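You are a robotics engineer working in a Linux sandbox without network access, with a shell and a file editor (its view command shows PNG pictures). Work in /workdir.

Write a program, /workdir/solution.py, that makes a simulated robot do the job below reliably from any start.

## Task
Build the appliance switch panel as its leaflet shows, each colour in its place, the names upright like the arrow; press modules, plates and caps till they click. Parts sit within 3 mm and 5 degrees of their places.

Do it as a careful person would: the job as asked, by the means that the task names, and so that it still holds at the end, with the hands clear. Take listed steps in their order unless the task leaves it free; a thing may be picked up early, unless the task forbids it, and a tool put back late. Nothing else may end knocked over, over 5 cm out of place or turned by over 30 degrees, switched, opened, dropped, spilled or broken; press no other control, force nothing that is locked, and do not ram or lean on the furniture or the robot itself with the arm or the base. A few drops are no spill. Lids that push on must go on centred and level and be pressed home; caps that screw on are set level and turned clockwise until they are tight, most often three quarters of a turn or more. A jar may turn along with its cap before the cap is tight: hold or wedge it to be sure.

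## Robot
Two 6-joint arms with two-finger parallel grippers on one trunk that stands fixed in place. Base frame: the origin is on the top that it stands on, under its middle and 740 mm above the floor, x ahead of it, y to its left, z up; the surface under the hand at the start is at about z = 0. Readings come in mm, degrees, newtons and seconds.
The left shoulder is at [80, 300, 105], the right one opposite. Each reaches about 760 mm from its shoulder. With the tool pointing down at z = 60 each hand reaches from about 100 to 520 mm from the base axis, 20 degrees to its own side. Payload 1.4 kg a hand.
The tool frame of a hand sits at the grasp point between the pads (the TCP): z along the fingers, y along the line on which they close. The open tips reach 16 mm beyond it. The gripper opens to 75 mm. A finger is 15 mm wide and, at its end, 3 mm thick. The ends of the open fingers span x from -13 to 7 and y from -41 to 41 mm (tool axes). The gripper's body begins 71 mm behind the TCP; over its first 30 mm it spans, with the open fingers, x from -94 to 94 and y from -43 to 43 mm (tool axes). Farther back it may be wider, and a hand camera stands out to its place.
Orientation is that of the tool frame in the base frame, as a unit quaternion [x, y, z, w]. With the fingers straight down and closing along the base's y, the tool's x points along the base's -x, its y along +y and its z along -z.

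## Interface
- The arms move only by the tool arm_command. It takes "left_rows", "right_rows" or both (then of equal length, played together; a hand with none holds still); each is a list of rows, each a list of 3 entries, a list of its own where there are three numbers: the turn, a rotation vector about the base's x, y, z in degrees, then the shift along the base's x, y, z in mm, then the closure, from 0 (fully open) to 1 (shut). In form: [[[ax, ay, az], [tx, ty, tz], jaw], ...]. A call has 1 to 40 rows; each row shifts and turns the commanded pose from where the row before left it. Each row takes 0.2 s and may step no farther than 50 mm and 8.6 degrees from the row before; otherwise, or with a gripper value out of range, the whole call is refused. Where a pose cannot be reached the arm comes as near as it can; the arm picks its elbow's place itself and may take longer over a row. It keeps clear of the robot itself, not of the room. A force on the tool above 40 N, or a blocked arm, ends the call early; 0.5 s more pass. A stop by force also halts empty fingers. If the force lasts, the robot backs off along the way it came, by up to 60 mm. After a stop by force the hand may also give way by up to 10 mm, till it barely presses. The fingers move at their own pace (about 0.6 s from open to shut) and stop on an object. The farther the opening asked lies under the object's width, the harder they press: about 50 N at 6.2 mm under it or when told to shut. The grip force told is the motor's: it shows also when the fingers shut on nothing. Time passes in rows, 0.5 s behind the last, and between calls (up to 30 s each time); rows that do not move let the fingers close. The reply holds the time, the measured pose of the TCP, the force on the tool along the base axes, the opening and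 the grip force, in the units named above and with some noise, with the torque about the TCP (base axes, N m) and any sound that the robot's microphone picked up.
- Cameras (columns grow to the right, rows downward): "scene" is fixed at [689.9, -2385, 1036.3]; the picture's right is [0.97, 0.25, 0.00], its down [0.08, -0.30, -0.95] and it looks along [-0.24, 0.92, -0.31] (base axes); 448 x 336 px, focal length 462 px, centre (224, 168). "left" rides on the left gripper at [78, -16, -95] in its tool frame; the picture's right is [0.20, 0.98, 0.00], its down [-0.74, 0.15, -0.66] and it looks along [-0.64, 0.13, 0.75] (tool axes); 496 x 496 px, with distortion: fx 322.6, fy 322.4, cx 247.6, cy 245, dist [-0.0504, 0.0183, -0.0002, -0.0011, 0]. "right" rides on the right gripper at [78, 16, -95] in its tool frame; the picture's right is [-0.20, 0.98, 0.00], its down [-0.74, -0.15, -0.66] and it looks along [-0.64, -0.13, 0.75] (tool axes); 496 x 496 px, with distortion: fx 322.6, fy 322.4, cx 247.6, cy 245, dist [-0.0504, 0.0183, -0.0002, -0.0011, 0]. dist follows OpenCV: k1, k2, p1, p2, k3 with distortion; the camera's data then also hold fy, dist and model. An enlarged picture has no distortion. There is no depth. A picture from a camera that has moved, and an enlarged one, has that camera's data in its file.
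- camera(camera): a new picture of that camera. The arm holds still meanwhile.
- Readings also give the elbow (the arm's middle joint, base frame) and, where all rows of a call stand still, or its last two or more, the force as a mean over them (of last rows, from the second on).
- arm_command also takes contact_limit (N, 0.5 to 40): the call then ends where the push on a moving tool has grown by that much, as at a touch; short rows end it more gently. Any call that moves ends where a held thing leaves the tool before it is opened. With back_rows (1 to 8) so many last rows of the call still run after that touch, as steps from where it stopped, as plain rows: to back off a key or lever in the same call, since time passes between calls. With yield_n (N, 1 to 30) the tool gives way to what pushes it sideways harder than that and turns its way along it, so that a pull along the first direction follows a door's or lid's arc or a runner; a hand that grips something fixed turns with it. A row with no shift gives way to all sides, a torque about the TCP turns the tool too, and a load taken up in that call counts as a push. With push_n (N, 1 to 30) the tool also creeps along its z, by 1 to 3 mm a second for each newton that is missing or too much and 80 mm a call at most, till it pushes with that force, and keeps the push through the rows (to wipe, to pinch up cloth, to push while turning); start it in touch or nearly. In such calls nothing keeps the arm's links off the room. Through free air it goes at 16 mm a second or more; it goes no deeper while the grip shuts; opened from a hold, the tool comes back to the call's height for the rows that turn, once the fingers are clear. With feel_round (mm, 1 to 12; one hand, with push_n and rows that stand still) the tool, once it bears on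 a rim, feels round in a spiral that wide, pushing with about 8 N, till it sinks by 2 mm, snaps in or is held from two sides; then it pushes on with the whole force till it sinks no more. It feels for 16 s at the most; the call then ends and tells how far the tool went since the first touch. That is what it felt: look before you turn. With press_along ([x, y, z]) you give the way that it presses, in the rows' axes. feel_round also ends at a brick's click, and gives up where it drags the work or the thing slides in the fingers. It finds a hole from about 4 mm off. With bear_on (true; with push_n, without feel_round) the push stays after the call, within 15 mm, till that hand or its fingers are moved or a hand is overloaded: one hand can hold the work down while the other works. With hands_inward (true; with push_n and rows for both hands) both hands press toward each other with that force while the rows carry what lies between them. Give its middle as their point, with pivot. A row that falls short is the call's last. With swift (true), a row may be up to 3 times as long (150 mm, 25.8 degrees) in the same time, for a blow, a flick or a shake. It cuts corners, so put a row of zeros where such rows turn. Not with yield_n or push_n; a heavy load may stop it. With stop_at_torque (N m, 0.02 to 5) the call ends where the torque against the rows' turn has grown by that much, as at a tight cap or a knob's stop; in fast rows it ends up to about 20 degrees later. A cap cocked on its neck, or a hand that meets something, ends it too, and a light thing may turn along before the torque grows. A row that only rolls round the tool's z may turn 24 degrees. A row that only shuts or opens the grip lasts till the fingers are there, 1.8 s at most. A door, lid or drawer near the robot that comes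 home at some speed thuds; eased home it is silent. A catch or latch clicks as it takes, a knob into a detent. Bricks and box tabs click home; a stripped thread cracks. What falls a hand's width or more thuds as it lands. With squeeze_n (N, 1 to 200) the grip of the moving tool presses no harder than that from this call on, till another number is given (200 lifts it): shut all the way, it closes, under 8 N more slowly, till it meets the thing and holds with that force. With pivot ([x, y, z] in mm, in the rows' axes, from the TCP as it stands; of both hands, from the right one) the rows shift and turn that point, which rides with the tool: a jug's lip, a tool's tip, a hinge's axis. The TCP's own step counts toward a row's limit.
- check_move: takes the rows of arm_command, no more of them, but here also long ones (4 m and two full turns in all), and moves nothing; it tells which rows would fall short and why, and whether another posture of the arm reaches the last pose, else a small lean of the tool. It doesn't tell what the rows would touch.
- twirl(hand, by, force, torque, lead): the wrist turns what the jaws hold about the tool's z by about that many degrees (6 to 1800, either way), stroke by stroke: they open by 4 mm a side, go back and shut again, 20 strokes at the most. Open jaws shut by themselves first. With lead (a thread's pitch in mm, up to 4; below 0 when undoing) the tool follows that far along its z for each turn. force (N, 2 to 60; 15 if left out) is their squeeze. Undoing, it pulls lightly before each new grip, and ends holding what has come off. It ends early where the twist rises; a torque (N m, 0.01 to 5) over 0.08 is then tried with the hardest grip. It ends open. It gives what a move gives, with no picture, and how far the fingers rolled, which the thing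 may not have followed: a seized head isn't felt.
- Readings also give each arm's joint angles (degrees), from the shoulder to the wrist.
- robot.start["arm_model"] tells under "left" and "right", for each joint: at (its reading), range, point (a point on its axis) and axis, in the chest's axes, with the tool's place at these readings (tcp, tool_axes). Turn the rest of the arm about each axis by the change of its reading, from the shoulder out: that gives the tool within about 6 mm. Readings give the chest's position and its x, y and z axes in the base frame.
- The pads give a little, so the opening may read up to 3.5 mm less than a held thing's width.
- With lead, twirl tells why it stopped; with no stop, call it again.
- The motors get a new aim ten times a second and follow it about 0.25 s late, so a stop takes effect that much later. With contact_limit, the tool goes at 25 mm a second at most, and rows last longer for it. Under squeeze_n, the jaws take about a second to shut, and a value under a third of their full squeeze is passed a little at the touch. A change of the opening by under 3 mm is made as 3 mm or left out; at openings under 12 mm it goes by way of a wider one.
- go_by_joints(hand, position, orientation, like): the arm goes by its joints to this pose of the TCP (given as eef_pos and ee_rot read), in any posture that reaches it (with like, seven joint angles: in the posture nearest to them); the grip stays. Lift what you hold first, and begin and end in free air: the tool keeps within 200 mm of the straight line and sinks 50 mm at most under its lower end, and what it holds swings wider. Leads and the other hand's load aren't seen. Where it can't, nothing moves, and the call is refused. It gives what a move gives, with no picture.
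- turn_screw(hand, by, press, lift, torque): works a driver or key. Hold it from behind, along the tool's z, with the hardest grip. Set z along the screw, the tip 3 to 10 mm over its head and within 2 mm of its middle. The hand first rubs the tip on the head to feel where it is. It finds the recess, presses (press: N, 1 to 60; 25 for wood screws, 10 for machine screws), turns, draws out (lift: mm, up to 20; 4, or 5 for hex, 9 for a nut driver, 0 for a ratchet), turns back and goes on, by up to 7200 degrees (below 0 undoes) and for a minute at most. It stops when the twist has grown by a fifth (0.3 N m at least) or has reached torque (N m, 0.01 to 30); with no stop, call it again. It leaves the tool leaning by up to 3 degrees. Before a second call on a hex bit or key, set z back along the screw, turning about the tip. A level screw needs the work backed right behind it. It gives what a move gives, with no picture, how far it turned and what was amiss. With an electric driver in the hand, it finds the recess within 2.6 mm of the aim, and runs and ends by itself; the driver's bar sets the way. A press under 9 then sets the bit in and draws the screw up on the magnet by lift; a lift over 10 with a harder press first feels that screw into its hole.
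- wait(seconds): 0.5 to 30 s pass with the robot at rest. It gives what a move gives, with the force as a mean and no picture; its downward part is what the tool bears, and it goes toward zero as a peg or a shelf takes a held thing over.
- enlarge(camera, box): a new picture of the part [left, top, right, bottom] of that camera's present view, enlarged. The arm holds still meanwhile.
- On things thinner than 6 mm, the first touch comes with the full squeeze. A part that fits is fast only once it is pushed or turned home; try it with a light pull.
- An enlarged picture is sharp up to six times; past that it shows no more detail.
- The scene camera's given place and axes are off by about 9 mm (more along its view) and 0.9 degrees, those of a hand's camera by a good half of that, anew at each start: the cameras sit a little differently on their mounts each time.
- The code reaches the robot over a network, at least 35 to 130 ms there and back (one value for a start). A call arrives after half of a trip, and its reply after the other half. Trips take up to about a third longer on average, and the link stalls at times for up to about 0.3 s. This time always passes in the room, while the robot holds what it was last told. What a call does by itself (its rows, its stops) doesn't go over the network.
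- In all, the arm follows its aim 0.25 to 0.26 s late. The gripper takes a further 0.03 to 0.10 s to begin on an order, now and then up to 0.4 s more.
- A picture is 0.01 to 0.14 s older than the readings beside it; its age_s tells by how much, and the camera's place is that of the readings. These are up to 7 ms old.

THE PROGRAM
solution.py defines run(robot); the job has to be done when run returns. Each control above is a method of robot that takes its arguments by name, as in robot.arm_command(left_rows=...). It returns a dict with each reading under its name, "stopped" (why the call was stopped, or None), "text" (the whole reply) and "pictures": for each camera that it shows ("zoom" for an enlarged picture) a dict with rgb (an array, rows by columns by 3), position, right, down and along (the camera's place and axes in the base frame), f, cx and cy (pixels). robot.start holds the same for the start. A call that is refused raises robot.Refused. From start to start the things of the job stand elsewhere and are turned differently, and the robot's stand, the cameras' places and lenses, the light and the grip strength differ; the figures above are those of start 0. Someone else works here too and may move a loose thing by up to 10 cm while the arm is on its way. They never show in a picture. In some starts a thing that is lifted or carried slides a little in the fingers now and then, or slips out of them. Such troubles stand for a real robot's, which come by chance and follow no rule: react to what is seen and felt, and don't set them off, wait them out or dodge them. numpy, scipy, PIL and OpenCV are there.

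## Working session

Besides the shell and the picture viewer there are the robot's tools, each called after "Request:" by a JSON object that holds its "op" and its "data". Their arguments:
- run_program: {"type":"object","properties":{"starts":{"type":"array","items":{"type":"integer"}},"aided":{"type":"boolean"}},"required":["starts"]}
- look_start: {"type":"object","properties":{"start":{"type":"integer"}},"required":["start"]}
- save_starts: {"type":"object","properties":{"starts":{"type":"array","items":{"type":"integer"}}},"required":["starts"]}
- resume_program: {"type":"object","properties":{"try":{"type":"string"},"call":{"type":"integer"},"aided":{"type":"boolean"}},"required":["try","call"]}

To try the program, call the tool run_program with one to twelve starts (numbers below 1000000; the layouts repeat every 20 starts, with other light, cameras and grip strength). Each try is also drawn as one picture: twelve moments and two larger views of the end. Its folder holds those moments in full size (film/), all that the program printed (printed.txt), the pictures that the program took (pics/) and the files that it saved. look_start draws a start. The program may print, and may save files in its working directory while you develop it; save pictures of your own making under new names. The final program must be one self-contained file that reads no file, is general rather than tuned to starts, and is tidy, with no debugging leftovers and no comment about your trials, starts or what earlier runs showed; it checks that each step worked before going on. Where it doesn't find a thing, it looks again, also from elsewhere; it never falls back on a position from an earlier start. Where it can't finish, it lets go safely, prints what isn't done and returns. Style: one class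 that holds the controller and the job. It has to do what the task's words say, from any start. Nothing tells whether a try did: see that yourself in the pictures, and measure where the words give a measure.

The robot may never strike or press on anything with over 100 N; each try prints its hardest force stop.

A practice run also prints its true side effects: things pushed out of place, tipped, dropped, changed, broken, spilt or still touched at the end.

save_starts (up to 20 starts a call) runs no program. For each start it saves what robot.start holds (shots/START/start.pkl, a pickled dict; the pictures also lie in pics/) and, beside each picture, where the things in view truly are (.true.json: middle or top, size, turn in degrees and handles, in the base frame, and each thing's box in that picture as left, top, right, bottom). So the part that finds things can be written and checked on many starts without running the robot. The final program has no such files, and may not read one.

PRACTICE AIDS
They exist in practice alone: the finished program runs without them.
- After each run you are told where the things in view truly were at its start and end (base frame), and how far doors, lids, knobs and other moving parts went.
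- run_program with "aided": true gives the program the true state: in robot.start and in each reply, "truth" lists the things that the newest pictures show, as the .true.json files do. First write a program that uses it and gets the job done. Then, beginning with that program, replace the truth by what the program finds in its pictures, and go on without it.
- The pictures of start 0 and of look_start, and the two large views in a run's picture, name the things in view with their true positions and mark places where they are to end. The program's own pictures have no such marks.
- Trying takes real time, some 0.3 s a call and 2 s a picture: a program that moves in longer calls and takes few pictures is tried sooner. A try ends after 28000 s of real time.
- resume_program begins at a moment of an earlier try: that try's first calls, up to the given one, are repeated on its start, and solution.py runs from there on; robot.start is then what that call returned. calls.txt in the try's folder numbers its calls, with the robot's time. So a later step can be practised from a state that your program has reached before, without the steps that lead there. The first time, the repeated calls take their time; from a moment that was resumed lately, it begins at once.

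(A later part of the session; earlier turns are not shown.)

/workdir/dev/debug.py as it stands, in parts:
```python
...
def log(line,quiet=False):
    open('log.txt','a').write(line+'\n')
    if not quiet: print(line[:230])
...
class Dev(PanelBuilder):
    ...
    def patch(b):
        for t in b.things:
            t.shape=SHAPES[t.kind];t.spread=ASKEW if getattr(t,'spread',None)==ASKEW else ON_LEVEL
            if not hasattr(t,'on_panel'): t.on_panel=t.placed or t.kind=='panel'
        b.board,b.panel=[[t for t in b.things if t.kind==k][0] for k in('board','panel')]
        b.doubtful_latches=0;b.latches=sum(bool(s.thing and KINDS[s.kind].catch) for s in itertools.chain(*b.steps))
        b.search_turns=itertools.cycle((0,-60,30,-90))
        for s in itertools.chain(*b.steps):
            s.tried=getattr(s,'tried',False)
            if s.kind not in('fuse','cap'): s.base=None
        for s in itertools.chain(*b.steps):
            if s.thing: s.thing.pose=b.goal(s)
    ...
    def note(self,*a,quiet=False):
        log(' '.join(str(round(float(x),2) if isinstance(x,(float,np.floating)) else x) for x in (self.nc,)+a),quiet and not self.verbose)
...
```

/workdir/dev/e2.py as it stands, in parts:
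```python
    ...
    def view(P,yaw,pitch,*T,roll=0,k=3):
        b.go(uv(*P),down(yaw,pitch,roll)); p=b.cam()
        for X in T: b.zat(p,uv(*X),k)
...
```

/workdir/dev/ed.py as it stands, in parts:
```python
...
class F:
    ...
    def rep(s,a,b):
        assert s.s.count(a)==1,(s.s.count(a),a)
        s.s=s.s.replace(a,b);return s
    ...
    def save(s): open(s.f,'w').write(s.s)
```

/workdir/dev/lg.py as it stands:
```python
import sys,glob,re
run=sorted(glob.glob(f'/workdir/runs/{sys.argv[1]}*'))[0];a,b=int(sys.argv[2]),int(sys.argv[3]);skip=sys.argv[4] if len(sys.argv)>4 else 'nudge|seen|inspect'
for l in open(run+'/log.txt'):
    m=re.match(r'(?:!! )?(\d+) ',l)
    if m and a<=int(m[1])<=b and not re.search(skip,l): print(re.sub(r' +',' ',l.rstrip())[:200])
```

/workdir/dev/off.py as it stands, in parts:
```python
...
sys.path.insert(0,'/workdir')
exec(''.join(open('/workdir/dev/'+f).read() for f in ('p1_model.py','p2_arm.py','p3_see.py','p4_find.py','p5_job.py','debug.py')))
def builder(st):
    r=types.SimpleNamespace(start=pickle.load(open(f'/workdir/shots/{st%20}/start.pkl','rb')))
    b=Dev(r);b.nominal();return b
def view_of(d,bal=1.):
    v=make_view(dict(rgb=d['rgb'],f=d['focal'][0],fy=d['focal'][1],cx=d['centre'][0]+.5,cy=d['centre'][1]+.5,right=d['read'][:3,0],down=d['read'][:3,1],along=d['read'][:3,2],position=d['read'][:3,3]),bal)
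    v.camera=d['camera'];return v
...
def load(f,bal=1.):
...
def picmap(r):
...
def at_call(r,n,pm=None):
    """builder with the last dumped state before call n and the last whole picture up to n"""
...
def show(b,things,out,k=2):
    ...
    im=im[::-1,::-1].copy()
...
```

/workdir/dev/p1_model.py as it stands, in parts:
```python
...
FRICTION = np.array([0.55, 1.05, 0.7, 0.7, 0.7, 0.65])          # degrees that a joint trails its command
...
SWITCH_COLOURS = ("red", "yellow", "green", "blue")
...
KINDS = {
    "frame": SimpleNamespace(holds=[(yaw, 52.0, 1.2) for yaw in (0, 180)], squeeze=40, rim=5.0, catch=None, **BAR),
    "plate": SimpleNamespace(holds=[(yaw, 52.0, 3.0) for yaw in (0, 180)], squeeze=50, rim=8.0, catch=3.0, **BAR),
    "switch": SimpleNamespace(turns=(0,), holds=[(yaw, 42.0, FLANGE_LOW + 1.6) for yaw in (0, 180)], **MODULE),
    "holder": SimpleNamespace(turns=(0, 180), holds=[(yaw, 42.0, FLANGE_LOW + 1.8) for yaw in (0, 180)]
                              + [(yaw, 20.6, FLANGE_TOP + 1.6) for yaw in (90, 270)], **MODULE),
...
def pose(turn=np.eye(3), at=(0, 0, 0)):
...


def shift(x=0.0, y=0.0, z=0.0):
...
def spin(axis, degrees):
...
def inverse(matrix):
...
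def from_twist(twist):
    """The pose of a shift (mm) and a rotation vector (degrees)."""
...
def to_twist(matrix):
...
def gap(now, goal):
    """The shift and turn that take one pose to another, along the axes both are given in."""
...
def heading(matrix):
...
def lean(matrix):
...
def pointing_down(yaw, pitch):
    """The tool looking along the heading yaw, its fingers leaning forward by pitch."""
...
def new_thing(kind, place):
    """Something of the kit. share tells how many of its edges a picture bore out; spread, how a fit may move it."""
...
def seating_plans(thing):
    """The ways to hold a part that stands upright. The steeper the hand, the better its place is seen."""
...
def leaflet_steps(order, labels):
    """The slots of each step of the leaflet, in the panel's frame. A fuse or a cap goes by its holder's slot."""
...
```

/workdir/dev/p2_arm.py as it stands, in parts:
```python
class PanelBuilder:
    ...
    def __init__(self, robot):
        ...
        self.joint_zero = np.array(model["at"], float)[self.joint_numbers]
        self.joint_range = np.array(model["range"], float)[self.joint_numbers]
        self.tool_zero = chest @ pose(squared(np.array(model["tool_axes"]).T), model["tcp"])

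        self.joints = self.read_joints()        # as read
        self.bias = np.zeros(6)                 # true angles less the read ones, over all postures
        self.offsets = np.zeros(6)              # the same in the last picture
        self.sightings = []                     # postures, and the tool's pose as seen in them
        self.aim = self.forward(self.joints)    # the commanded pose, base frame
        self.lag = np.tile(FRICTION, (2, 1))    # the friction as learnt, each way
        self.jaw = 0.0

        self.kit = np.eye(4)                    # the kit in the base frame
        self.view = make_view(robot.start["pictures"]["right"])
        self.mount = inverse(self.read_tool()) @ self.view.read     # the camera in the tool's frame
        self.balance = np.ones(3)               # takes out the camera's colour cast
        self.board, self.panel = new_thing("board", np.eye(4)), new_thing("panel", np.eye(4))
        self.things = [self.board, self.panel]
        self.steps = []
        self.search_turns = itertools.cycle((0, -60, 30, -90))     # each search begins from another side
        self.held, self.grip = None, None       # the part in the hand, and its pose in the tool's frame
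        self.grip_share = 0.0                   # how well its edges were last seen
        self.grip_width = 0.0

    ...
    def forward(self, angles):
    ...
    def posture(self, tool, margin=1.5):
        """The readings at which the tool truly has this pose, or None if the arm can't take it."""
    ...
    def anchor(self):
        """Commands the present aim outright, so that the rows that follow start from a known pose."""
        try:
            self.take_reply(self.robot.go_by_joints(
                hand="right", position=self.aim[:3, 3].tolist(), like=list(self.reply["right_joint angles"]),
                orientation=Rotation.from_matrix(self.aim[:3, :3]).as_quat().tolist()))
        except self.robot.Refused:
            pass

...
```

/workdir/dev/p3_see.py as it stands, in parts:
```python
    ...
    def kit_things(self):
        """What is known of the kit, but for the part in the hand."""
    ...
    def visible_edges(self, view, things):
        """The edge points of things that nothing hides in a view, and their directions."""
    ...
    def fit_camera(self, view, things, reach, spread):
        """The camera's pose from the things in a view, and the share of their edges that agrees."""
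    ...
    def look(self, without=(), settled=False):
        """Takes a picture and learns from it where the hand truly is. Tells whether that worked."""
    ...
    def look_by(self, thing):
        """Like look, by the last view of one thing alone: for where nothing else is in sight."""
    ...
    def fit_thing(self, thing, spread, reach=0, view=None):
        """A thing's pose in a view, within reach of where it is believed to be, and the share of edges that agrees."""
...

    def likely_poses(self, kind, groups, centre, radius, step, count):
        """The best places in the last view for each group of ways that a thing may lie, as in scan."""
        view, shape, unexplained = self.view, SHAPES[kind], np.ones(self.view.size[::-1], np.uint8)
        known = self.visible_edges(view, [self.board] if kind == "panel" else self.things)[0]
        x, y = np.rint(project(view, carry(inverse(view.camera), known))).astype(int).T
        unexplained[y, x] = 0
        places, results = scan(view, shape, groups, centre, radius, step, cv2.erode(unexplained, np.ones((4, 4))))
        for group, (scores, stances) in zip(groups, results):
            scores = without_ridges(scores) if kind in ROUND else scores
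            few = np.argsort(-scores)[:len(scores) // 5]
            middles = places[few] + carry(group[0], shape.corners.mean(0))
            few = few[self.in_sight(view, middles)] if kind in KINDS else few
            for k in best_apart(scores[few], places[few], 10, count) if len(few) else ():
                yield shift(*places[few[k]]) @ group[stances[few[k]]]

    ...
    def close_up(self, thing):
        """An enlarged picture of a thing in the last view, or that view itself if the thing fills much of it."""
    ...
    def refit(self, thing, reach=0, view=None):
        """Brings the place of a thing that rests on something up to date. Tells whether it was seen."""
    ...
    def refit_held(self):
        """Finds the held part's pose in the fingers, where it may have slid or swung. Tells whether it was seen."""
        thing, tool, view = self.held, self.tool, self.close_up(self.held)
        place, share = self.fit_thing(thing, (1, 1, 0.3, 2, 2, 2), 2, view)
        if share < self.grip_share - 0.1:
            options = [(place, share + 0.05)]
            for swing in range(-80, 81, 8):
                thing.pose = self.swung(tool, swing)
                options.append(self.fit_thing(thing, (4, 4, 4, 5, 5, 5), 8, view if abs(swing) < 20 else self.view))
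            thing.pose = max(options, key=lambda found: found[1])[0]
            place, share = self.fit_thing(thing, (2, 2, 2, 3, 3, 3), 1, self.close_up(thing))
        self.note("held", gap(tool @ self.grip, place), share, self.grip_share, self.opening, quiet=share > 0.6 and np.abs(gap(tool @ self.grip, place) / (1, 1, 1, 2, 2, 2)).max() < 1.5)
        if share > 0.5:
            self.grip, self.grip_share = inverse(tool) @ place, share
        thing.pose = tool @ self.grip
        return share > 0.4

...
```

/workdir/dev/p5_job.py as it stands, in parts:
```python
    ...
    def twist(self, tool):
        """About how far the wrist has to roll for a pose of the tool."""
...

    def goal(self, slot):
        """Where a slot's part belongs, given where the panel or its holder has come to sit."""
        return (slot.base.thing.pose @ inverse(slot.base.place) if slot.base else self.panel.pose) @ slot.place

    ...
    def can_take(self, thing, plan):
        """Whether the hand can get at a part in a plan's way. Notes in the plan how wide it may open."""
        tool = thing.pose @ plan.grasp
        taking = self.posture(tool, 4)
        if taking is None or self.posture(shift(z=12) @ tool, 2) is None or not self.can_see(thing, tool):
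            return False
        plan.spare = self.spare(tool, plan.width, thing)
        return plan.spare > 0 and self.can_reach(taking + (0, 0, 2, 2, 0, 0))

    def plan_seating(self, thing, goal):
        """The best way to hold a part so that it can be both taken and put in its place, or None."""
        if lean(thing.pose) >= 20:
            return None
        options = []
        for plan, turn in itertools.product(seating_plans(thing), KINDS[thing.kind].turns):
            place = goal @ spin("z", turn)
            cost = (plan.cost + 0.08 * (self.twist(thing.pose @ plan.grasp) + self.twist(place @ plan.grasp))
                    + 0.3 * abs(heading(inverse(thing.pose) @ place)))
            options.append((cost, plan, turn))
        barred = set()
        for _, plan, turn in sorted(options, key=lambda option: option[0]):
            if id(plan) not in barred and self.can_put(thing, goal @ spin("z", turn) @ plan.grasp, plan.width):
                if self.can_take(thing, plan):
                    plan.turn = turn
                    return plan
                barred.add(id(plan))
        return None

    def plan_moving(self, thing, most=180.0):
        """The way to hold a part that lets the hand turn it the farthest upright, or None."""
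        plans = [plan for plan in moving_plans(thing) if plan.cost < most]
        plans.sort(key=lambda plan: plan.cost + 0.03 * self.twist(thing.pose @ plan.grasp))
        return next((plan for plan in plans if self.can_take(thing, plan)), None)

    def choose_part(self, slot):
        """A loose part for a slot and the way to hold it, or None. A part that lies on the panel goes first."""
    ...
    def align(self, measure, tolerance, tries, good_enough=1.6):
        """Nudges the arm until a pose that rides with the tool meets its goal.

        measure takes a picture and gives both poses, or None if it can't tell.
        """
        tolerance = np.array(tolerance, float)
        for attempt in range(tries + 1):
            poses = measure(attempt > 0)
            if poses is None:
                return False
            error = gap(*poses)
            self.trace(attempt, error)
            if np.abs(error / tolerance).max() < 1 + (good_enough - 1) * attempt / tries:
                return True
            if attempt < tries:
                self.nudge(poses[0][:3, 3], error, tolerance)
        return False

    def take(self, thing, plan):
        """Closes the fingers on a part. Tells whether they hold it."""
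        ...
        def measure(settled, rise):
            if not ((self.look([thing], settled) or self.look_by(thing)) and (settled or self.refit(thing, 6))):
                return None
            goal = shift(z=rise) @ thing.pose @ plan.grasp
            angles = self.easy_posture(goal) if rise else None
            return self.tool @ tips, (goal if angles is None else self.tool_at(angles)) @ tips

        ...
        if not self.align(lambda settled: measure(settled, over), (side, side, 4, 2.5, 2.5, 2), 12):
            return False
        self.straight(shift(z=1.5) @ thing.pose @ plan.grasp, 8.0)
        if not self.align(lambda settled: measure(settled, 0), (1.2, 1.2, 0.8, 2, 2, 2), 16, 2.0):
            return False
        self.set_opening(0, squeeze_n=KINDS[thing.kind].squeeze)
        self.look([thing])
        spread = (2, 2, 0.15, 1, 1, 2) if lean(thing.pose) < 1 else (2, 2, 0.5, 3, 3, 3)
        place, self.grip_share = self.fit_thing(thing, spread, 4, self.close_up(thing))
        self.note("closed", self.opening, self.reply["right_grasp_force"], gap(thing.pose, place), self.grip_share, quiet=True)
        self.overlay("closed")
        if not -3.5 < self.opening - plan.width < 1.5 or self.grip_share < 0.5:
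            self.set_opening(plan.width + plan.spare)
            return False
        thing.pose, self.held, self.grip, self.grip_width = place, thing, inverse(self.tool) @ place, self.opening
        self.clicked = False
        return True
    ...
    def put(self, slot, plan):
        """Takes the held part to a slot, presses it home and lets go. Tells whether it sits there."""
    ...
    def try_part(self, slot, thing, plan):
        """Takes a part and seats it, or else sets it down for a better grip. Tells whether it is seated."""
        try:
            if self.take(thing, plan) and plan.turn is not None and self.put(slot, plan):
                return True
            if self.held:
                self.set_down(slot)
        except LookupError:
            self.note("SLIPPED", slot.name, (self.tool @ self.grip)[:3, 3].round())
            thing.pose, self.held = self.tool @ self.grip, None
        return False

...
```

```bash
cd /workdir/dev; python3 - <<'E'
import glob,re,collections,numpy as np
cl=collections.defaultdict(list);he=collections.defaultdict(list);rf=collections.defaultdict(list)
for r in sorted(glob.glob('/workdir/runs/028_*')+glob.glob('/workdir/runs/033_*')):
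    kind=None
    for l in open(r+'/log.txt'):
        m=re.match(r'(\d+) part (?:red |black |yellow |green |blue )?(\w+)',l)
        if m: kind=m[2]
        if re.match(r'\d+ closed',l): cl[kind].append(float(l.split()[-1]))
        if re.match(r'\d+ held',l): he[kind].append(float(l.split()[-3]))
        if re.match(r'\d+ refit',l): rf[kind].append(float(l.split()[-1]))
for n,d in (('closed',cl),('held',he),('refit',rf)):
    for k,v in d.items(): print(n,k,len(v),np.percentile(v,[0,2,10,25,50,90]).round(2))
E
grep -n "part plate\|closed\|refit plate\|look \|AGAIN" ../runs/033_start407/log.txt | sed -n '/part plate/,$p' | head -40 | cut -c1-200
```

```text
closed frame 25 [0.74 0.74 0.74 0.75 0.78 0.82]
closed switch 48 [0.64 0.65 0.71 0.73 0.76 0.82]
closed holder 48 [0.57 0.63 0.71 0.73 0.74 0.79]
closed plate 25 [0.53 0.56 0.64 0.69 0.74 0.83]
closed fuse 44 [0.69 0.71 0.74 0.78 0.81 0.87]
closed cap 44 [0.78 0.78 0.79 0.82 0.83 0.87]
held frame 72 [0.65 0.65 0.68 0.7  0.74 0.8 ]
held switch 144 [0.63 0.69 0.71 0.73 0.76 0.8 ]
held holder 146 [0.61 0.68 0.72 0.74 0.76 0.8 ]
held plate 77 [0.45 0.53 0.61 0.72 0.75 0.82]
held fuse 132 [0.78 0.79 0.82 0.84 0.87 0.89]
held cap 144 [0.67 0.72 0.73 0.75 0.77 0.81]
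refit frame 75 [0.74 0.75 0.76 0.8  0.81 0.85]
refit switch 144 [0.71 0.72 0.76 0.79 0.81 0.85]
refit holder 146 [0.12 0.69 0.71 0.74 0.78 0.82]
refit plate 117 [0.39 0.4  0.44 0.64 0.76 0.84]
refit fuse 132 [0.8  0.84 0.85 0.88 0.89 0.92]
refit cap 132 [0.66 0.78 0.83 0.85 0.87 0.9 ]
386:610 part plate 1 [284.   4.  20.   0.   0.   0.] [-277.    4.  -40.   -0.  -25.   -0.] 52.0 16 0
387:614 refit plate [ 1.27  0.01  0.   -0.    0.   -0.  ] 0.82
388:616 refit plate [ 0.29  0.04  0.   -0.   -0.    0.06] 0.79
395:628 refit plate [ 0.59  0.17  0.   -0.   -0.    0.19] 0.78
399:634 closed 51.0 54.2 [-1.46  3.05  0.04 -0.32 -1.38 -0.19] 0.53
697:1217 AGAIN plate 1 [array([ 136., -205.,    1.])]
708:1229 part plate 1 [ 134. -205.   -0.    0.   -0.   -0.] [-134. -205.  -19.   -0.   -0.    0.] 52.0 16 0
709:1232 refit plate [ 0.04  0.27  0.    0.   -0.   -0.01] 0.75
710:1234 refit plate [ 2.94 -0.45  0.   -0.   -0.   -0.07] 0.62
713:1238 refit plate [ 1.    0.02  0.   -0.    0.   -0.08] 0.41
715:1238 AGAIN plate 1 [array([ 137., -205.,    0.])]
724:1251 part plate 1 [ 133. -204.   -0.    0.    0.    0.] [-133. -204.  -19.   -0.    0.   -0.] 52.0 16 0
725:1254 refit plate [ 1.61 -0.53  0.   -0.   -0.   -0.11] 0.76
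726:1256 refit plate [ 3.25 -0.5   0.   -0.   -0.   -0.14] 0.59
730:1262 refit plate [0.75 0.32 0.   0.   0.   0.14] 0.4
732:1262 AGAIN plate 1 [array([ 138., -205.,   -0.])]
746:1275 part plate 1 [ 135. -205.    0.   -0.   -0.    0.] [-135. -205.  -19.    0.   -0.   -0.] 52.0 16 0
747:1278 refit plate [-0.36  0.15 -0.    0.   -0.   -0.08] 0.76
748:1280 refit plate [ 2.94 -0.26  0.   -0.   -0.   -0.06] 0.62
751:1284 refit plate [ 0.82 -0.17 -0.    0.    0.    0.05] 0.41
753:1284 AGAIN plate 1 [array([ 137., -205.,    0.])]
755:1295 look False 0.0
763:1301 part plate 1 [ 135. -204.   -0.    0.    0.   -0.] [-135. -204.  -19.   -0.    0.    0.] 52.0 16 0
764:1304 refit plate [-0.34 -0.78 -0.    0.   -0.   -0.01] 0.76
765:1306 refit plate [ 3.44 -0.58  0.   -0.   -0.   -0.17] 0.57
770:1314 refit plate [0.89 0.32 0.   0.   0.   0.18] 0.39
772:1314 AGAIN plate 1 [array([ 138., -205.,   -0.])]
786:1326 part plate 1 [ 134. -205.   -0.    0.   -0.   -0.] [-134. -205.  -19.   -0.   -0.    0.] 52.0 16 0
787:1329 refit plate [ 0.22  0.18 -0.    0.   -0.   -0.04] 0.77
788:1331 refit plate [ 3.22 -0.28  0.   -0.   -0.   -0.06] 0.62
791:1335 refit plate [ 3.84  0.02 -0.   -0.    0.    0.06] 0.43
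793:1335 AGAIN plate 1 [array([ 137., -205.,    0.])]
801:1348 part plate 1 [ 133. -204.   -0.    0.    0.    0.] [-133. -204.  -19.   -0.    0.   -0.] 52.0 16 0
802:1351 refit plate [ 1.37 -0.71  0.    0.   -0.   -0.43] 0.75
803:1353 refit plate [ 3.07 -0.54  0.   -0.   -0.   -0.18] 0.58
806:1357 refit plate [ 0.99  0.13  0.   -0.    0.    0.16] 0.4
808:1357 AGAIN plate 1 [array([ 137., -205.,   -0.])]
822:1370 part plate 1 [ 134. -205.    0.   -0.   -0.   -0.] [-134. -205.  -19.    0.   -0.    0.] 52.0 16 0
823:1373 refit plate [ 0.07  0.4  -0.    0.   -0.    0.  ] 0.77
824:1375 refit plate [ 3.39 -0.36  0.   -0.   -0.   -0.16] 0.6
```

```bash
cd /workdir/dev; cat > h9.py <<'E'
from off import *
r='/workdir/runs/033_start407';pm=picmap(r);ims=[]
for n,P in ((1232,(134,-205,0)),(1234,(134,-205,0)),(1238,(137,-205,0)),(614,(285,4,20)),(616,(285,4,20)),(628,(285,4,20)),(633,(285,4,20))):
    b=at_call(r,n,pm);b.reply=dict(b.reply,right_gripper_width=68. if n!=633 else 51.)
    b.things=[t for t in b.things if not(t.kind=='plate' and np.linalg.norm(t.pose[:3,3]-P)<30)]
    b.things=[t for t in b.things if not(t.kind=='plate' and n>1000 and np.linalg.norm(t.pose[:3,3]-(285,4,20))<30)]
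    c0=b.view.camera
    c,s=b.fit_camera(b.view,b.kit_things(),16,(3,3,3,1,1,1));b.view.camera=c
    print(n,'camera moved',gap(c0@inverse(b.mount),c@inverse(b.mount)),round(s,2),len(b.visible_edges(b.view,b.kit_things())[0]))
    fits=[]
    for dx in range(-6,7,3):
      for dz in (-6,-3,0,3,6):
        t=new_thing('plate',shift(*P)@shift(dx,0,dz));p,s=b.fit_thing(t,(3,3,3,2,2,2),3);fits.append((s,to_twist(p),p))
    fits.sort(key=lambda f:-f[0]);print('   ',round(fits[0][0],2),fits[0][1])
    t.pose=fits[0][2];ims.append(show(b,b.kit_things()+[t],None,1))
ims.append(ims[0]*0)
cv2.imwrite('/tmp/m.png',np.vstack([np.hstack(ims[:4]),np.hstack(ims[4:])]))
E
python3 h9.py
```

```text
1232 camera moved [ 0.51  0.85  1.61 -0.26 -0.02  0.19] 0.89 210
    0.77 [ 134.4  -204.75   -0.49    0.16   -0.72    0.04]
1234 camera moved [-0.    0.63  1.32 -0.36 -0.02  0.03] 0.84 80
    0.68 [ 135.36 -204.58   -0.41   -0.33   -0.33   -0.23]
1238 camera moved [ 0.    0.13  1.51 -0.37 -0.02  0.03] 0.79 76
    0.72 [ 135.91 -204.89    0.07    0.     -0.36   -0.23]
614 camera moved [-3.1  -2.41 -1.23 -0.11  0.43  0.13] 0.75 535
    0.83 [284.83   3.94  20.62  -0.12   0.27  -0.03]
616 camera moved [-8.74 -5.76 -3.29 -0.14  0.25  0.27] 0.73 668
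    0.83 [285.36   3.93  20.4   -0.21  -0.04   0.17]
628 camera moved [-4.16 -4.83 -1.34 -0.01 -0.43  0.23] 0.53 561
    0.82 [291.22   5.58  18.1   -0.47   0.15   0.31]
633 camera moved [-3.82 -3.   -5.48 -0.45  0.48 -0.14] 0.34 580
    0.58 [292.86   9.44  25.14   0.13   0.26   0.08]
```

View /tmp/m.png

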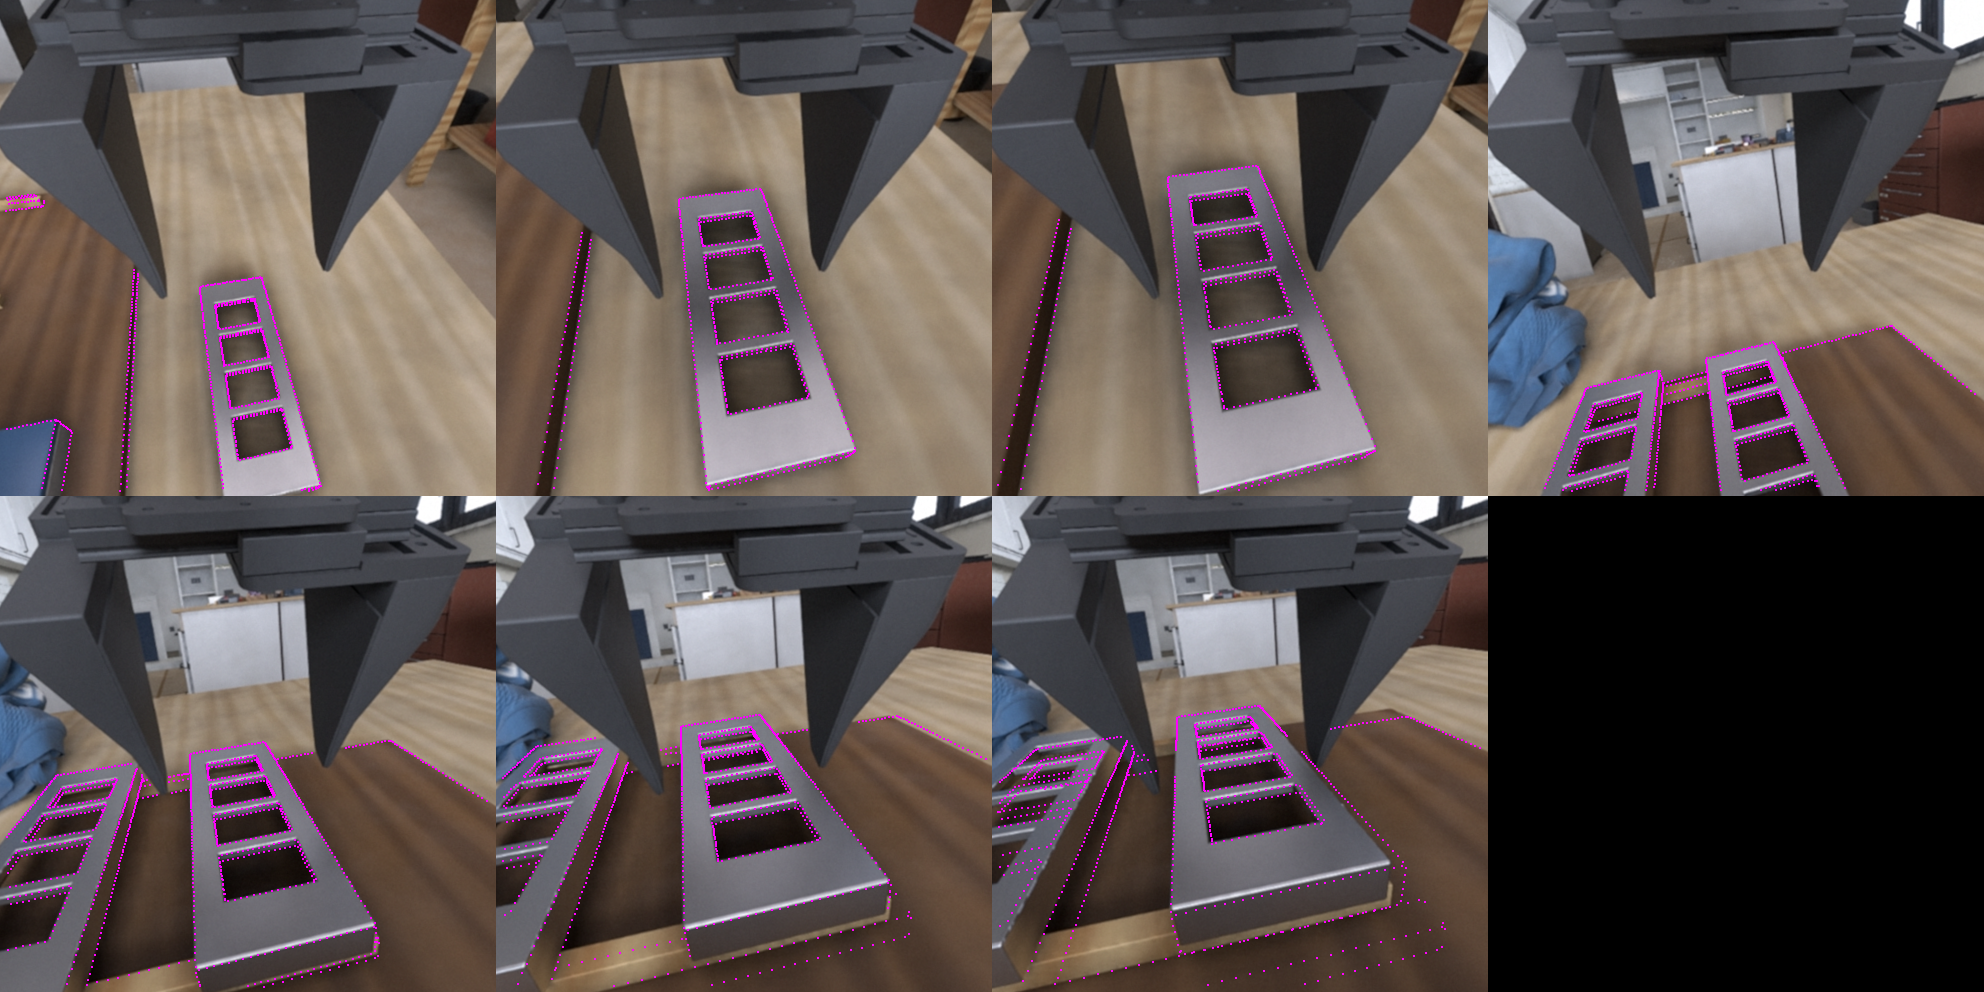

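```bash
cd /workdir/dev; python3 lg.py 033_start407 606 660 'seen|inspect'
```

```text
609 sits holder 1 [ 0.55 1.32 0. -0. 0. 0.15] 0.75
610 part plate 1 [284. 4. 20. 0. 0. 0.] [-277. 4. -40. -0. -25. -0.] 52.0 16 0
614 refit plate [ 1.27 0.01 0. -0. 0. -0. ] 0.82
616 refit plate [ 0.29 0.04 0. -0. -0. 0.06] 0.79
617 nudge [ 6.31 1.9 -9.14 0.26 -0.74 -0.45] [ 0. 1.2 0. -1.68 0.47 0.34] [ 0.03 -1.27 4.12 -4.18 0.44 0.13] [-0. 0.98 -0. -0.79 0.8 0.68]
619 nudge [ 7.28 3.61 7.21 0.88 -1.25 -0.04] [ 0. 0.56 -2.27 0. 0. 0. ] [-0.03 1.01 -2.83 0.11 -0.01 -0.03] [-0. 1.23 -0.7 -0. -0. -0. ]
621 nudge [-4.39 -5.03 -7.28 0.12 1.64 -0.14] [-0.24 0. 1.16 0.5 0. 0. ] [-0.25 -0.45 0.93 0.42 -0.09 0.06] [-0.49 -0. 0.71 0.65 -0. -0. ]
623 nudge [-2.9 -0.63 -7.27 -0.33 1.15 0.18] [ 0. 0.69 0. 0.53 -0.25 0. ] [ 0.05 1.23 -1.29 1.4 -0.38 -0.05] [-0. 1. -0. 0.69 -0.71 -0. ]
625 nudge [-2.13 -1.59 -7. -0.67 0.83 -0.06] [ 0. 0. 1.33 -0.47 0.14 0. ] [ 0.04 0.14 -0.62 0.24 0.02 0.03] [-0. -0. 0.82 -0.54 0.81 -0. ]
626 align True 5 [-0.06 -0.35 -2.52 -0.18 -0.05 -0.1 ] 0.8
628 refit plate [ 0.59 0.17 0. -0. -0. 0.19] 0.78
629 nudge [ 1.91 0.71 -7.09 -0.48 0.74 -0.08] [ 0. 0. 1.66 -1.87 0. -0.24] [-0.06 -0.82 2.88 -2.21 -0.05 0.02] [-0. -0. 1.07 -0.79 -0. -0.63]
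631 nudge [ 7.29 3.14 4.56 -0.13 0.14 0.24] [ 0. 0. -0.58 -1.28 0. -0.71] [ 0.03 -2.23 3.43 -3.42 0.05 -0.84] [-0. -0. -0.45 -0.62 -0. -0.75]
632 align True 2 [ 1.35 0.74 0.28 -0.57 1.48 -0.52] 0.75
634 closed 51.0 54.2 [-1.46 3.05 0.04 -0.32 -1.38 -0.19] 0.53
639 held [ 0.12 -0.42 0.12 -0.64 -0.07 -0.48] 0.53 0.53 51.0
641 held [-0.16 0.41 0.07 0.41 0.08 0.35] 0.56 0.53 51.0
643 nudge [ 1.95 2.56 1.32 0.86 -0.88 -0.24] [ 0. -0.15 0. -0.67 0.16 0.26] [-0.03 0.02 -0.03 -0.03 -0.04 0.27] [-0. -1.08 -0. -0.53 0.82 0.72]
645 nudge [ 1.72 2.21 1.34 0.68 -0.83 -0.07] [ 0. -0.16 0. -0.62 0.13 0. ] [ 0. 0. 0.02 -0.1 0.04 -0.06] [-0. -1.2 -0. -0.78 0.94 -0. ]
647 nudge [ 1.56 1.97 1.33 0.67 -0.8 -0.09] [ 0. -0.17 0. -0.56 0.13 0. ] [ 0.06 -0.08 -0.01 -0.21 0.21 -0.01] [-0. -1.32 -0. -1.03 0.98 -0. ]
648 align True 3 [ 0.43 1.47 0.81 0.62 -0.53 -0. ] 0.66
650 nudge [ 0.41 1.49 0.84 0.61 -0.51 -0.01] [ 0. 0. -0.15 -0.15 -0.12 0.05] [-0.02 0.06 -0.05 -0.09 -0.09 0.17] [-0. -0. -0.7 -1.21 -0.67 0.71]
652 nudge [ 0.29 0.61 0.74 0.44 -0.54 0.12] [ 0. -0.13 0. -0.14 0. 0. ] [-0.04 -0.27 0.04 -0.29 0.01 -0.07] [-0. -1.37 -0. -1.24 -0. -0. ]
653 align True 2 [-0.23 -0.34 -0.79 0.27 -0.43 0.12] 0.61
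653 held [-0.18 -0.48 0.12 -0.34 0.07 -0.36] 0.53 0.56 51.0
657 sunk plate off [ 0.16 -0.78 4.87 -1.15 0.84 -0.46] fit [-3.31 -0.76 8.36 -0.28 -0.1 0.27] 0.7 F None 51.0
658 push 8 False [1.6, 0.15, 8.19] [ -6.03 38. 106.55]
659 push 14 False [1.64, 0.48, 13.76] [ -6.29 37.55 106.47]
660 push 20 False [0.17, -0.43, 19.57] [ -7.26 36.33 105.98]
```

```bash
cd /workdir/dev; sed -n '608,636p' ../runs/033_start407/calls.txt | cut -c1-220; cat > h10.py <<'E'
from off import *
import re
for r in sorted(glob.glob('/workdir/runs/033_*')+glob.glob('/workdir/runs/028_*')):
    pm=picmap(r);L=open(r+'/log.txt').read().split('\n');cur=None
    rows=[]
    for l in L:
        m=re.match(r'(\d+) part (.*?) \[',l)
        if m: cur=m[2]
        m=re.match(r'(\d+) +nudge \[(.*?)\] \[(.*?)\] \[(.*?)\] \[(.*?)\]',l)
        if m and cur and cur.startswith('plate'):
            st=np.array(m[3].split(),float);mv=np.array(m[4].split(),float)
            if np.abs(mv-st).max()>1.2:
                b=at_call(r,int(m[1]),pm);rows.append((int(m[1]),cur,round(b.joints[2],1),round(np.abs(mv-st).max(),1)))
    print(r[-12:],rows[:12])
E
python3 h10.py
```

```text
608 670.4 s camera
609 670.9 s enlarge
610 671.4 s check_move
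611 672.5 s arm_command
612 678.0 s arm_command
613 678.7 s go_by_joints
614 678.8 s camera
615 681.6 s arm_command
616 681.7 s camera
617 683.5 s arm_command
618 683.5 s camera
619 685.6 s arm_command
620 685.6 s camera
621 687.4 s arm_command
622 687.4 s camera
623 689.1 s arm_command
624 689.1 s camera
625 690.9 s arm_command
626 691.0 s camera
627 693.1 s arm_command
628 693.1 s camera
629 695.0 s arm_command
630 695.0 s camera
631 696.8 s arm_command
632 696.8 s camera
633 698.8 s arm_command
634 698.9 s camera
635 701.3 s arm_command
636 705.0 s arm_command
028_start200 []
028_start203 []
028_start207 [(584, 'plate 1', np.float64(26.9), np.float64(1.5)), (586, 'plate 1', np.float64(28.9), np.float64(1.3)), (594, 'plate 1', np.float64(30.6), np.float64(1.4)), (598, 'plate 1', np.float64(34.5), np.float64(1.2))]
028_start209 [(562, 'plate 1', np.float64(36.6), np.float64(1.5))]
028_start211 []
028_start305 [(522, 'plate 1', np.float64(29.7), np.float64(1.3)), (526, 'plate 1', np.float64(39.3), np.float64(1.6)), (623, 'plate 2', np.float64(37.1), np.float64(1.3))]
028_start306 []
028_start308 [(593, 'plate 1', np.float64(40.1), np.float64(1.4)), (597, 'plate 1', np.float64(40.1), np.float64(1.3)), (599, 'plate 1', np.float64(40.3), np.float64(1.4)), (640, 'plate 2', np.float64(40.1), np.float64(1.5))]
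033_start402 [(611, 'plate 2', np.float64(41.5), np.float64(1.4))]
033_start406 [(589, 'plate 1', np.float64(38.4), np.float64(1.3))]
033_start407 [(617, 'plate 1', np.float64(25.9), np.float64(4.1)), (623, 'plate 1', np.float64(28.9), np.float64(1.3)), (625, 'plate 1', np.float64(26.9), np.float64(2.0)), (629, 'plate 1', np.float64(21.8), np.float64(1.2)), (631, 'plate 1', np.float64(24.7), np.float64(4.0)), (678, 'plate 1', np.float64(100.4), np.float64(1.9)), (680, 'plate 1', np.float64(100.9), np.float64(1.6)), (683, 'plate 1', np.float64(100.9), np.float64(1.5)), (685, 'plate 1', np.float64(100.9), np.float64(1.5)), (687, 'plate 1', np.float64(101.0), np.float64(1.5)), (689, 'plate 1', np.float64(100.9), np.float64(1.4)), (691, 'plate 1', np.float64(100.9), np.float64(1.4))]
033_start408 [(646, 'plate 2', np.float64(41.1), np.float64(1.4))]
```

```bash
cd /workdir/dev; cat ed.py; cat g9.py; cat full.py; cat > h11.py <<'E'
from off import *
rng=np.random.default_rng(0)
def fit_freely(self,thing,view,depths,reach,spread):
    start=thing.pose;ray=start[:3,3]-view.camera[:3,3];ray/=np.linalg.norm(ray);fits=[]
    for d in depths:
        thing.pose=shift(*(d*ray))@start;fits.append(self.fit_thing(thing,spread,reach,view))
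    thing.pose=start
    return max(fits,key=lambda f:f[1])
b=builder(0);b.things=[];b.reply=dict(b.reply,right_gripper_width=51.)
for kind in('plate','frame'):
  D=pickle.load(open(f'/tmp/{kind}_held.pkl','rb'));B=pickle.load(open(f'/tmp/{kind}_best.pkl','rb'))
  for depths,reach,spread in (((0,),5,(2,2,2,2,2,2)),((0,-3,3,-6,6),5,(2,2,2,2,2,2)),((0,-4,4),6,(3,3,3,3,3,3)),((0,-3,3,-6,6),6,(3,3,3,3,3,3))):
    bad=[];t0=time.time();rng=np.random.default_rng(0)
    for d,ref in zip(D,B):
        b.mount=d['mount'];b.view=view_of(d,d['bal'])
        for _ in range(2):
            t=new_thing(kind,ref@from_twist(rng.normal(size=6)*(3,1.5,2.5,.7,1,.7)))
            p,s=fit_freely(b,t,b.view,depths,reach,spread);e=to_twist(inverse(ref)@p)
            if np.abs(e[:2]).max()>0.7: bad.append((round(s,2),e[:3].round(1).tolist()))
    print(kind,depths,reach,len(bad),'of',2*len(D),round((time.time()-t0)/len(D)/2,2),bad[:5])
E
python3 h11.py
```

```text
import re
class F:
    def __init__(s,f): s.f=f;s.s=open(f).read()
    def rep(s,a,b):
        assert s.s.count(a)==1,(s.s.count(a),a)
        s.s=s.s.replace(a,b);return s
    def meth(s,name,new):
        m=re.search(r'    def %s\(.*?(?=\n    def |\n    # ----|\n    @|\n\ndef |\Z)'%name,s.s,re.S)
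        s.s=s.s[:m.start()]+(new.strip('\n')+'\n' if new else '')+s.s[m.end()+(not new):];return s
    def func(s,name,new):
        m=re.search(r'^def %s\(.*?(?=\n\n[^ \n]|\Z)'%name,s.s,re.S|re.M)
        s.s=s.s[:m.start()]+new.strip('\n')+'\n'+s.s[m.end():];return s
    def save(s): open(s.f,'w').write(s.s)
from off import *
import time
b=builder(14);b.can_reach=lambda a:True
b.steps=leaflet_steps(SWITCH_COLOURS,('red','black','red','black'))
for slot in itertools.chain(*b.steps):
    t0=time.time();t,p=b.choose_part(slot);print(slot.name,t.pose[:2,3],to_twist(inverse(pointing_down(0,0))@p.grasp).round(),p.spare,p.turn,round(time.time()-t0,1))
    t.pose=b.goal(slot);t.on_panel=True;slot.thing=t
def run(robot):
    b=Dev(robot);b.report(b.run)
plate (0,) 5 11 of 46 0.19 [(0.55, [-5.1, -0.1, 0.1]), (0.83, [-0.7, 0.1, 0.4]), (0.58, [-5.5, 1.6, 2.6]), (0.66, [0.8, 0.1, 0.2]), (0.51, [1.4, 0.6, 1.0])]
plate (0, -3, 3, -6, 6) 5 4 of 46 0.5 [(0.55, [-5.1, -0.1, 0.1]), (0.67, [1.4, 0.1, -0.5]), (0.72, [-0.8, -1.1, -1.8]), (0.73, [-0.4, -1.1, -2.1])]
plate (0, -4, 4) 6 4 of 46 0.31 [(0.63, [-1.9, 0.6, 1.1]), (0.51, [-1.4, 0.0, -1.8]), (0.73, [-0.6, -1.1, -2.0]), (0.73, [-0.4, -1.2, -2.1])]
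plate (0, -3, 3, -6, 6) 6 3 of 46 0.48 [(0.65, [0.8, 0.0, 0.1]), (0.73, [-0.5, -1.2, -2.0]), (0.73, [-0.4, -1.1, -2.0])]
frame (0,) 5 5 of 48 0.19 [(0.64, [-0.8, 0.1, -0.9]), (0.61, [3.0, 0.0, 4.3]), (0.55, [-5.9, 0.0, -0.1]), (0.54, [-5.6, -0.0, 0.3]), (0.7, [1.1, -0.2, -1.1])]
frame (0, -3, 3, -6, 6) 5 0 of 48 0.57 []
frame (0, -4, 4) 6 0 of 48 0.37 []
frame (0, -3, 3, -6, 6) 6 0 of 48 0.53 []
```

```bash
cd /workdir/dev; mkdir -p ../old/v033; cp p?_*.py ../old/v033/; cat > /tmp/e.py <<'E'
from ed import F
f=F('p2_arm.py')
f.rep('''        self.lag = np.tile(FRICTION, (2, 1))    # the friction as learnt, each way
''','''        self.adrift = False                     # whether a stop has made that uncertain
        self.lag = np.tile(FRICTION, (2, 1))    # the friction as learnt, each way
''')
f.rep('''        self.search_turns = itertools.cycle((0, -60, 30, -90))     # each search begins from another side
''','''        self.search_turns = itertools.cycle((0, -60, 30, -90))     # each search begins from another side
        self.failed_takes = []                  # the tool's poses in which a part could not be taken
''')
f.rep('''                self.aim = self.forward(self.joints)
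            if short and not''','''                self.aim, self.adrift = self.forward(self.joints), True
            if short and not''')
f.rep('''rows that follow start from a known pose."""
''','''rows that follow start from a known pose."""
        self.adrift = False
''')
f.save()

f=F('p3_see.py')
f.rep('''    def likely_poses(''','''    def fit_freely(self, thing, view):
        """Like fit_thing, from several distances and on no level: the edges of a part are easily mistaken."""
        start, fits = thing.pose, []
        ray = start[:3, 3] - view.camera[:3, 3]
        for depth in (0, -3, 3, -6, 6):
            thing.pose = shift(*(depth * ray / np.linalg.norm(ray))) @ start
            fits.append(self.fit_thing(thing, (3, 3, 3, 3, 3, 3), 6, view))
        thing.pose = start
        return max(fits, key=lambda found: found[1])

    def fit_closely(self, thing, spread, reach, view):
        """Like fit_thing, but a fit that leaves many edges unexplained gives way to a clearly better free one."""
        place, share = self.fit_thing(thing, spread, reach, view)
        free = self.fit_freely(thing, view) if share < 0.7 else (place, share)
        self.note("freely", thing.kind, share, free[1], gap(place, free[0]), quiet=free[1] < share + 0.04)
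        return free if free[1] > share + 0.04 else (place, share)

    def likely_poses(''')
f.rep('''        place, share = self.fit_thing(thing, (1, 1, 0.3, 2, 2, 2), 2, view)
''','''        place, share = self.fit_closely(thing, (1, 1, 0.3, 2, 2, 2), 2, view)
''')
f.rep('''            place, share = self.fit_thing(thing, (2, 2, 2, 3, 3, 3), 1, self.close_up(thing))
''','''            place, share = self.fit_closely(thing, (2, 2, 2, 3, 3, 3), 1, self.close_up(thing))
''')
f.save()

f=F('p5_job.py')
f.rep('''    def goal(self, slot):''','''    def awkwardness(self, tool):
        """A cost for taking a part in a pose: the wrist's roll, a stretched arm, and takes that failed near it."""
        angles = self.posture(tool, 4)
        stretch = 20.0 if angles is None else max(0.0, 45 - angles[2])
        failures = sum(np.abs(gap(tool, failed)).max() < 12 for failed in self.failed_takes)
        return 0.08 * self.twist(tool) + 1.2 * stretch + 25 * failures

    def goal(self, slot):''')
f.rep('''        for plan, turn in itertools.product(seating_plans(thing), KINDS[thing.kind].turns):
            place = goal @ spin("z", turn)
            cost = (plan.cost + 0.08 * (self.twist(thing.pose @ plan.grasp) + self.twist(place @ plan.grasp))
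                    + 0.3 * abs(heading(inverse(thing.pose) @ place)))
            options.append((cost, plan, turn))
''','''        for plan in seating_plans(thing):
            cost = plan.cost + self.awkwardness(thing.pose @ plan.grasp)
            for turn in KINDS[thing.kind].turns:
                place = goal @ spin("z", turn)
                turning = 0.08 * self.twist(place @ plan.grasp) + 0.3 * abs(heading(inverse(thing.pose) @ place))
                options.append((cost + turning, plan, turn))
''')
f.rep('''        plans.sort(key=lambda plan: plan.cost + 0.03 * self.twist(thing.pose @ plan.grasp))
''','''        plans.sort(key=lambda plan: plan.cost + 0.4 * self.awkwardness(thing.pose @ plan.grasp))
''')
f.rep('''        for attempt in range(tries + 1):
            poses =''','''        for attempt in range(tries + 1):
            if self.adrift or attempt == 12:
                self.anchor()
            poses =''')
f.rep('''            if not ((self.look([thing], settled) or self.look_by(thing)) and (settled or self.refit(thing, 6))):
                return None
''','''            seen = self.look(settled=True) if settled else self.look([thing]) and self.refit(thing, 6)
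            if not (seen or self.look_by(thing)):
                return None
''')
f.rep('''self.grip_share = self.fit_thing(thing, spread, 4, self.close_up(thing))''','''self.grip_share = self.fit_closely(thing, spread, 4, self.close_up(thing))''')
f.rep('''        try:
            if self.take(thing, plan) and plan.turn is not None and self.put(slot, plan):
                return True
''','''        try:
            tool = thing.pose @ plan.grasp
            if not self.take(thing, plan):
                self.failed_takes.append(tool)
            elif plan.turn is not None and self.put(slot, plan):
                return True
''')
f.save()
f=F('debug.py')
f.rep("        b.search_turns=","        b.adrift=False;b.failed_takes=[]\n        b.search_turns=")
f.save()
E
PYTHONPATH=. python3 /tmp/e.py; cat > g9.py <<'E'
from off import *
import time
b=builder(int(sys.argv[1]) if len(sys.argv)>1 else 14);b.can_reach=lambda a:True
b.steps=leaflet_steps(SWITCH_COLOURS,('red','black','red','black'))
for slot in itertools.chain(*b.steps):
    t0=time.time();t,p=b.choose_part(slot);print(slot.name,t.pose[:2,3],to_twist(inverse(pointing_down(0,0))@p.grasp).round(),p.spare,p.turn,b.posture(t.pose@p.grasp).round(),round(time.time()-t0,1))
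    t.pose=b.goal(slot);t.on_panel=True;slot.thing=t
E
python3 g9.py
```

```text
frame 1 [-285.    4.] [ -0.   0. -17.   0.   0.   0.] 16 0 [ 56.  -5. 130.  55.  90. 101.] 0.1
frame 2 [-285.   90.] [ -0.   0. -17.   0.   0.   0.] 16 0 [ 53.  13. 110.  57.  90.  98.] 0.0
blue switch 4 [220. -85.] [ -0.   0. -40.   0.   0.   0.] 16 0 [-28.  52.  46.  82.  90.  17.] 0.1
green switch 3 [340. -85.] [  8.   0. -41.   0. -30.   0.] 16 0 [-29.  47.  57.  47.  98.  14.] 0.2
yellow switch 2 [160. -85.] [ -0.   0. -40.   0.   0.   0.] 16 0 [-26.  35.  75.  70.  90.  19.] 0.0
red switch 1 [280. -85.] [  4.   0. -41.   0. -15.   0.] 16 0 [-28.  50.  50.  66.  94.  16.] 0.2
holder 4 [-160.  -85.] [ -0.   0. -40.   0.   0.   0.] 16 0 [ 16. -24. 140.  64.  90.  61.] 0.1
holder 3 [-220.  -85.] [ -0.   0. -40.   0.   0.   0.] 16 0 [ 37. -29. 143.  66.  90.  82.] 0.1
holder 2 [-280.  -85.] [ -0.   0. -40.   0.   0.   0.] 16 0 [ 61. -28. 142.  66.  90. 106.] 0.1
holder 1 [-340.  -85.] [ -0.  -0. -48.  -0.   0. -90.] 16 0 [ 83.  -6. 126.  61.  90.  38.] 0.1
plate 1 [285.   4.] [  7.   0. -20.   0. -25.   0.] 16 0 [-18.  49.  56.  53. 101.  25.] 0.2
plate 2 [285.  90.] [  9.   0. -20.   0. -35.   0.] 16 0 [ -8.  53.  51.  47. 110.  32.] 0.3
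black fuse 4 [-165.   -9.] [ -0.  -0. -34.  -0.   0. -60.] 16 0 [ 33.   0. 122.  58.  90.  18.] 0.2
red fuse 3 [-165.   27.] [ -0.  -0. -34.  -0.   0. -60.] 16 0 [ 35.   8. 114.  58.  90.  20.] 0.2
black fuse 2 [-165.   99.] [ -0.  -0. -34.  -0.   0. -60.] 16 0 [37. 22. 95. 62. 90. 22.] 0.2
red fuse 1 [-165.   63.] [ -0.  -0. -34.  -0.   0. -60.] 16 0 [ 36.  15. 105.  60.  90.  21.] 0.2
cap 4 [163.4 -22. ] [ -0.  -0. -23.  -0.   0. -30.] 16 0 [-15.  44.  64.  72.  90.  -0.] 0.2
cap 3 [163.4  21. ] [ -0.  -0. -23.  -0.   0. -30.] 16 0 [-11.  51.  51.  78.  90.   4.] 0.2
cap 2 [163.4  64. ] [  1.  -1. -23.  -1.  -5. -30.] 16 0 [-7. 53. 48. 74. 91.  8.] 0.3
cap 1 [163.4 107. ] [ -0.  -3. -24.  -8.  -8. -90.] 16 0 [ -1.  55.  43.  75.  83. -46.] 0.5
```

```bash
cd /workdir/dev; cat > g14.py <<'E'
from off import *
import time
for r in sorted(glob.glob('/workdir/runs/033_*'))+sorted(glob.glob('/workdir/runs/028_*'))[2:5]:
    b=builder(0);d=pickle.load(open(sorted(glob.glob(r+'/state_*surveyed*'))[0],'rb'));b.__dict__.update(d);b.patch();b.can_reach=lambda a:True;b.offsets=b.bias;b.note=lambda *a,**k:0
    out=[]
    for slot in itertools.chain(*b.steps):
        t,p=b.choose_part(slot);out.append(f"{slot.kind[0]}{slot.name[-1]}:{180-lean(p.grasp):.0f}/{b.posture(t.pose@p.grasp)[2]:.0f}"+('' if p.turn is not None else '!'))
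        t.pose=b.goal(slot);t.on_panel=True;slot.thing=t
    print(r[-8:],b.kit[:3,3].round(),b.bias.round(1),' '.join(out))
E
python3 g14.py
```

```text
start402 [ 365. -280.    4.] [-0.  -0.1 -1.  -0.9  0.9  3.4] f1:0/109 f2:0/129 s4:5/55 s3:30/54 s2:0/73 s1:15/46 h4:0/142 h3:0/125 h2:0/138 h1:0/141 p1:25/52 p2:35/46 f4:0/93 f3:0/112 f2:0/121 f1:0/103 c4:0/46 c3:0/61 c2:5/44 c1:0/47
start406 [ 368. -279.   -3.] [ 0.   0.7 -0.6 -2.4 -0.3  0.9] f1:0/108 f2:0/128 s4:5/53 s3:30/52 s2:0/71 s1:15/43 h4:0/125 h3:0/141 h2:0/138 h1:0/141 p1:35/43 p2:25/49 f4:0/92 f3:0/103 f2:0/120 f1:0/112 c4:0/58 c3:15/47 c2:5/58 c1:5/46
start407 [ 380. -283.    3.] [ 0.   0.2 -1.3 -4.1  1.5  2.1] f1:0/128 f2:0/108 s4:10/59 s3:30/43 s2:0/67 s1:20/51 h4:0/141 h3:0/137 h2:0/141 h1:0/126 p1:30/56 p2:40/49 f4:0/90 f3:0/101 f2:0/119 f1:0/110 c4:5/51 c3:0/52 c2:10/48 c1:20/50
start408 [ 345. -282.   -0.] [ 0.   0.4  0.2  2.5  0.9 -0.4] f1:0/111 f2:0/130 s4:0/51 s3:25/47 s2:0/78 s1:15/54 h4:0/143 h3:0/125 h2:0/142 h1:0/141 p1:20/47 p2:30/43 f4:0/97 f3:0/107 f2:0/124 f1:0/116 c4:0/56 c3:5/54 c2:0/68 c1:5/46
start207 [ 380. -283.    3.] [ 0.   0.2 -1.5 -3.9  1.4  2.2] f1:0/128 f2:0/108 s4:10/59 s3:30/43 s2:0/67 s1:20/51 h4:0/141 h3:0/137 h2:0/126 h1:0/141 p1:30/56 p2:40/49 f4:0/90 f3:0/101 f2:0/119 f1:0/111 c4:0/52 c3:5/51 c2:10/48 c1:20/51
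start209 [ 353. -276.   -2.] [-0.   0.8 -0.3  0.4 -1.1  1.7] f1:0/129 f2:0/109 s4:0/46 s3:25/41 s2:0/75 s1:15/50 h4:0/142 h3:0/124 h2:0/141 h1:0/139 p1:35/51 p2:25/56 f4:0/94 f3:0/104 f2:0/121 f1:0/113 c4:0/64 c3:0/52 c2:10/43 c1:5/49
start211 [ 362. -279.    1.] [ 0.   0.3 -0.8 -0.7 -0.   0.8] f1:0/109 f2:0/129 s4:5/56 s3:30/54 s2:0/73 s1:15/47 h4:0/142 h3:0/125 h2:0/139 h1:0/141 p1:35/47 p2:25/53 f4:0/93 f3:0/104 f2:0/121 f1:0/113 c4:0/62 c3:5/44 c2:0/46 c1:0/48
```

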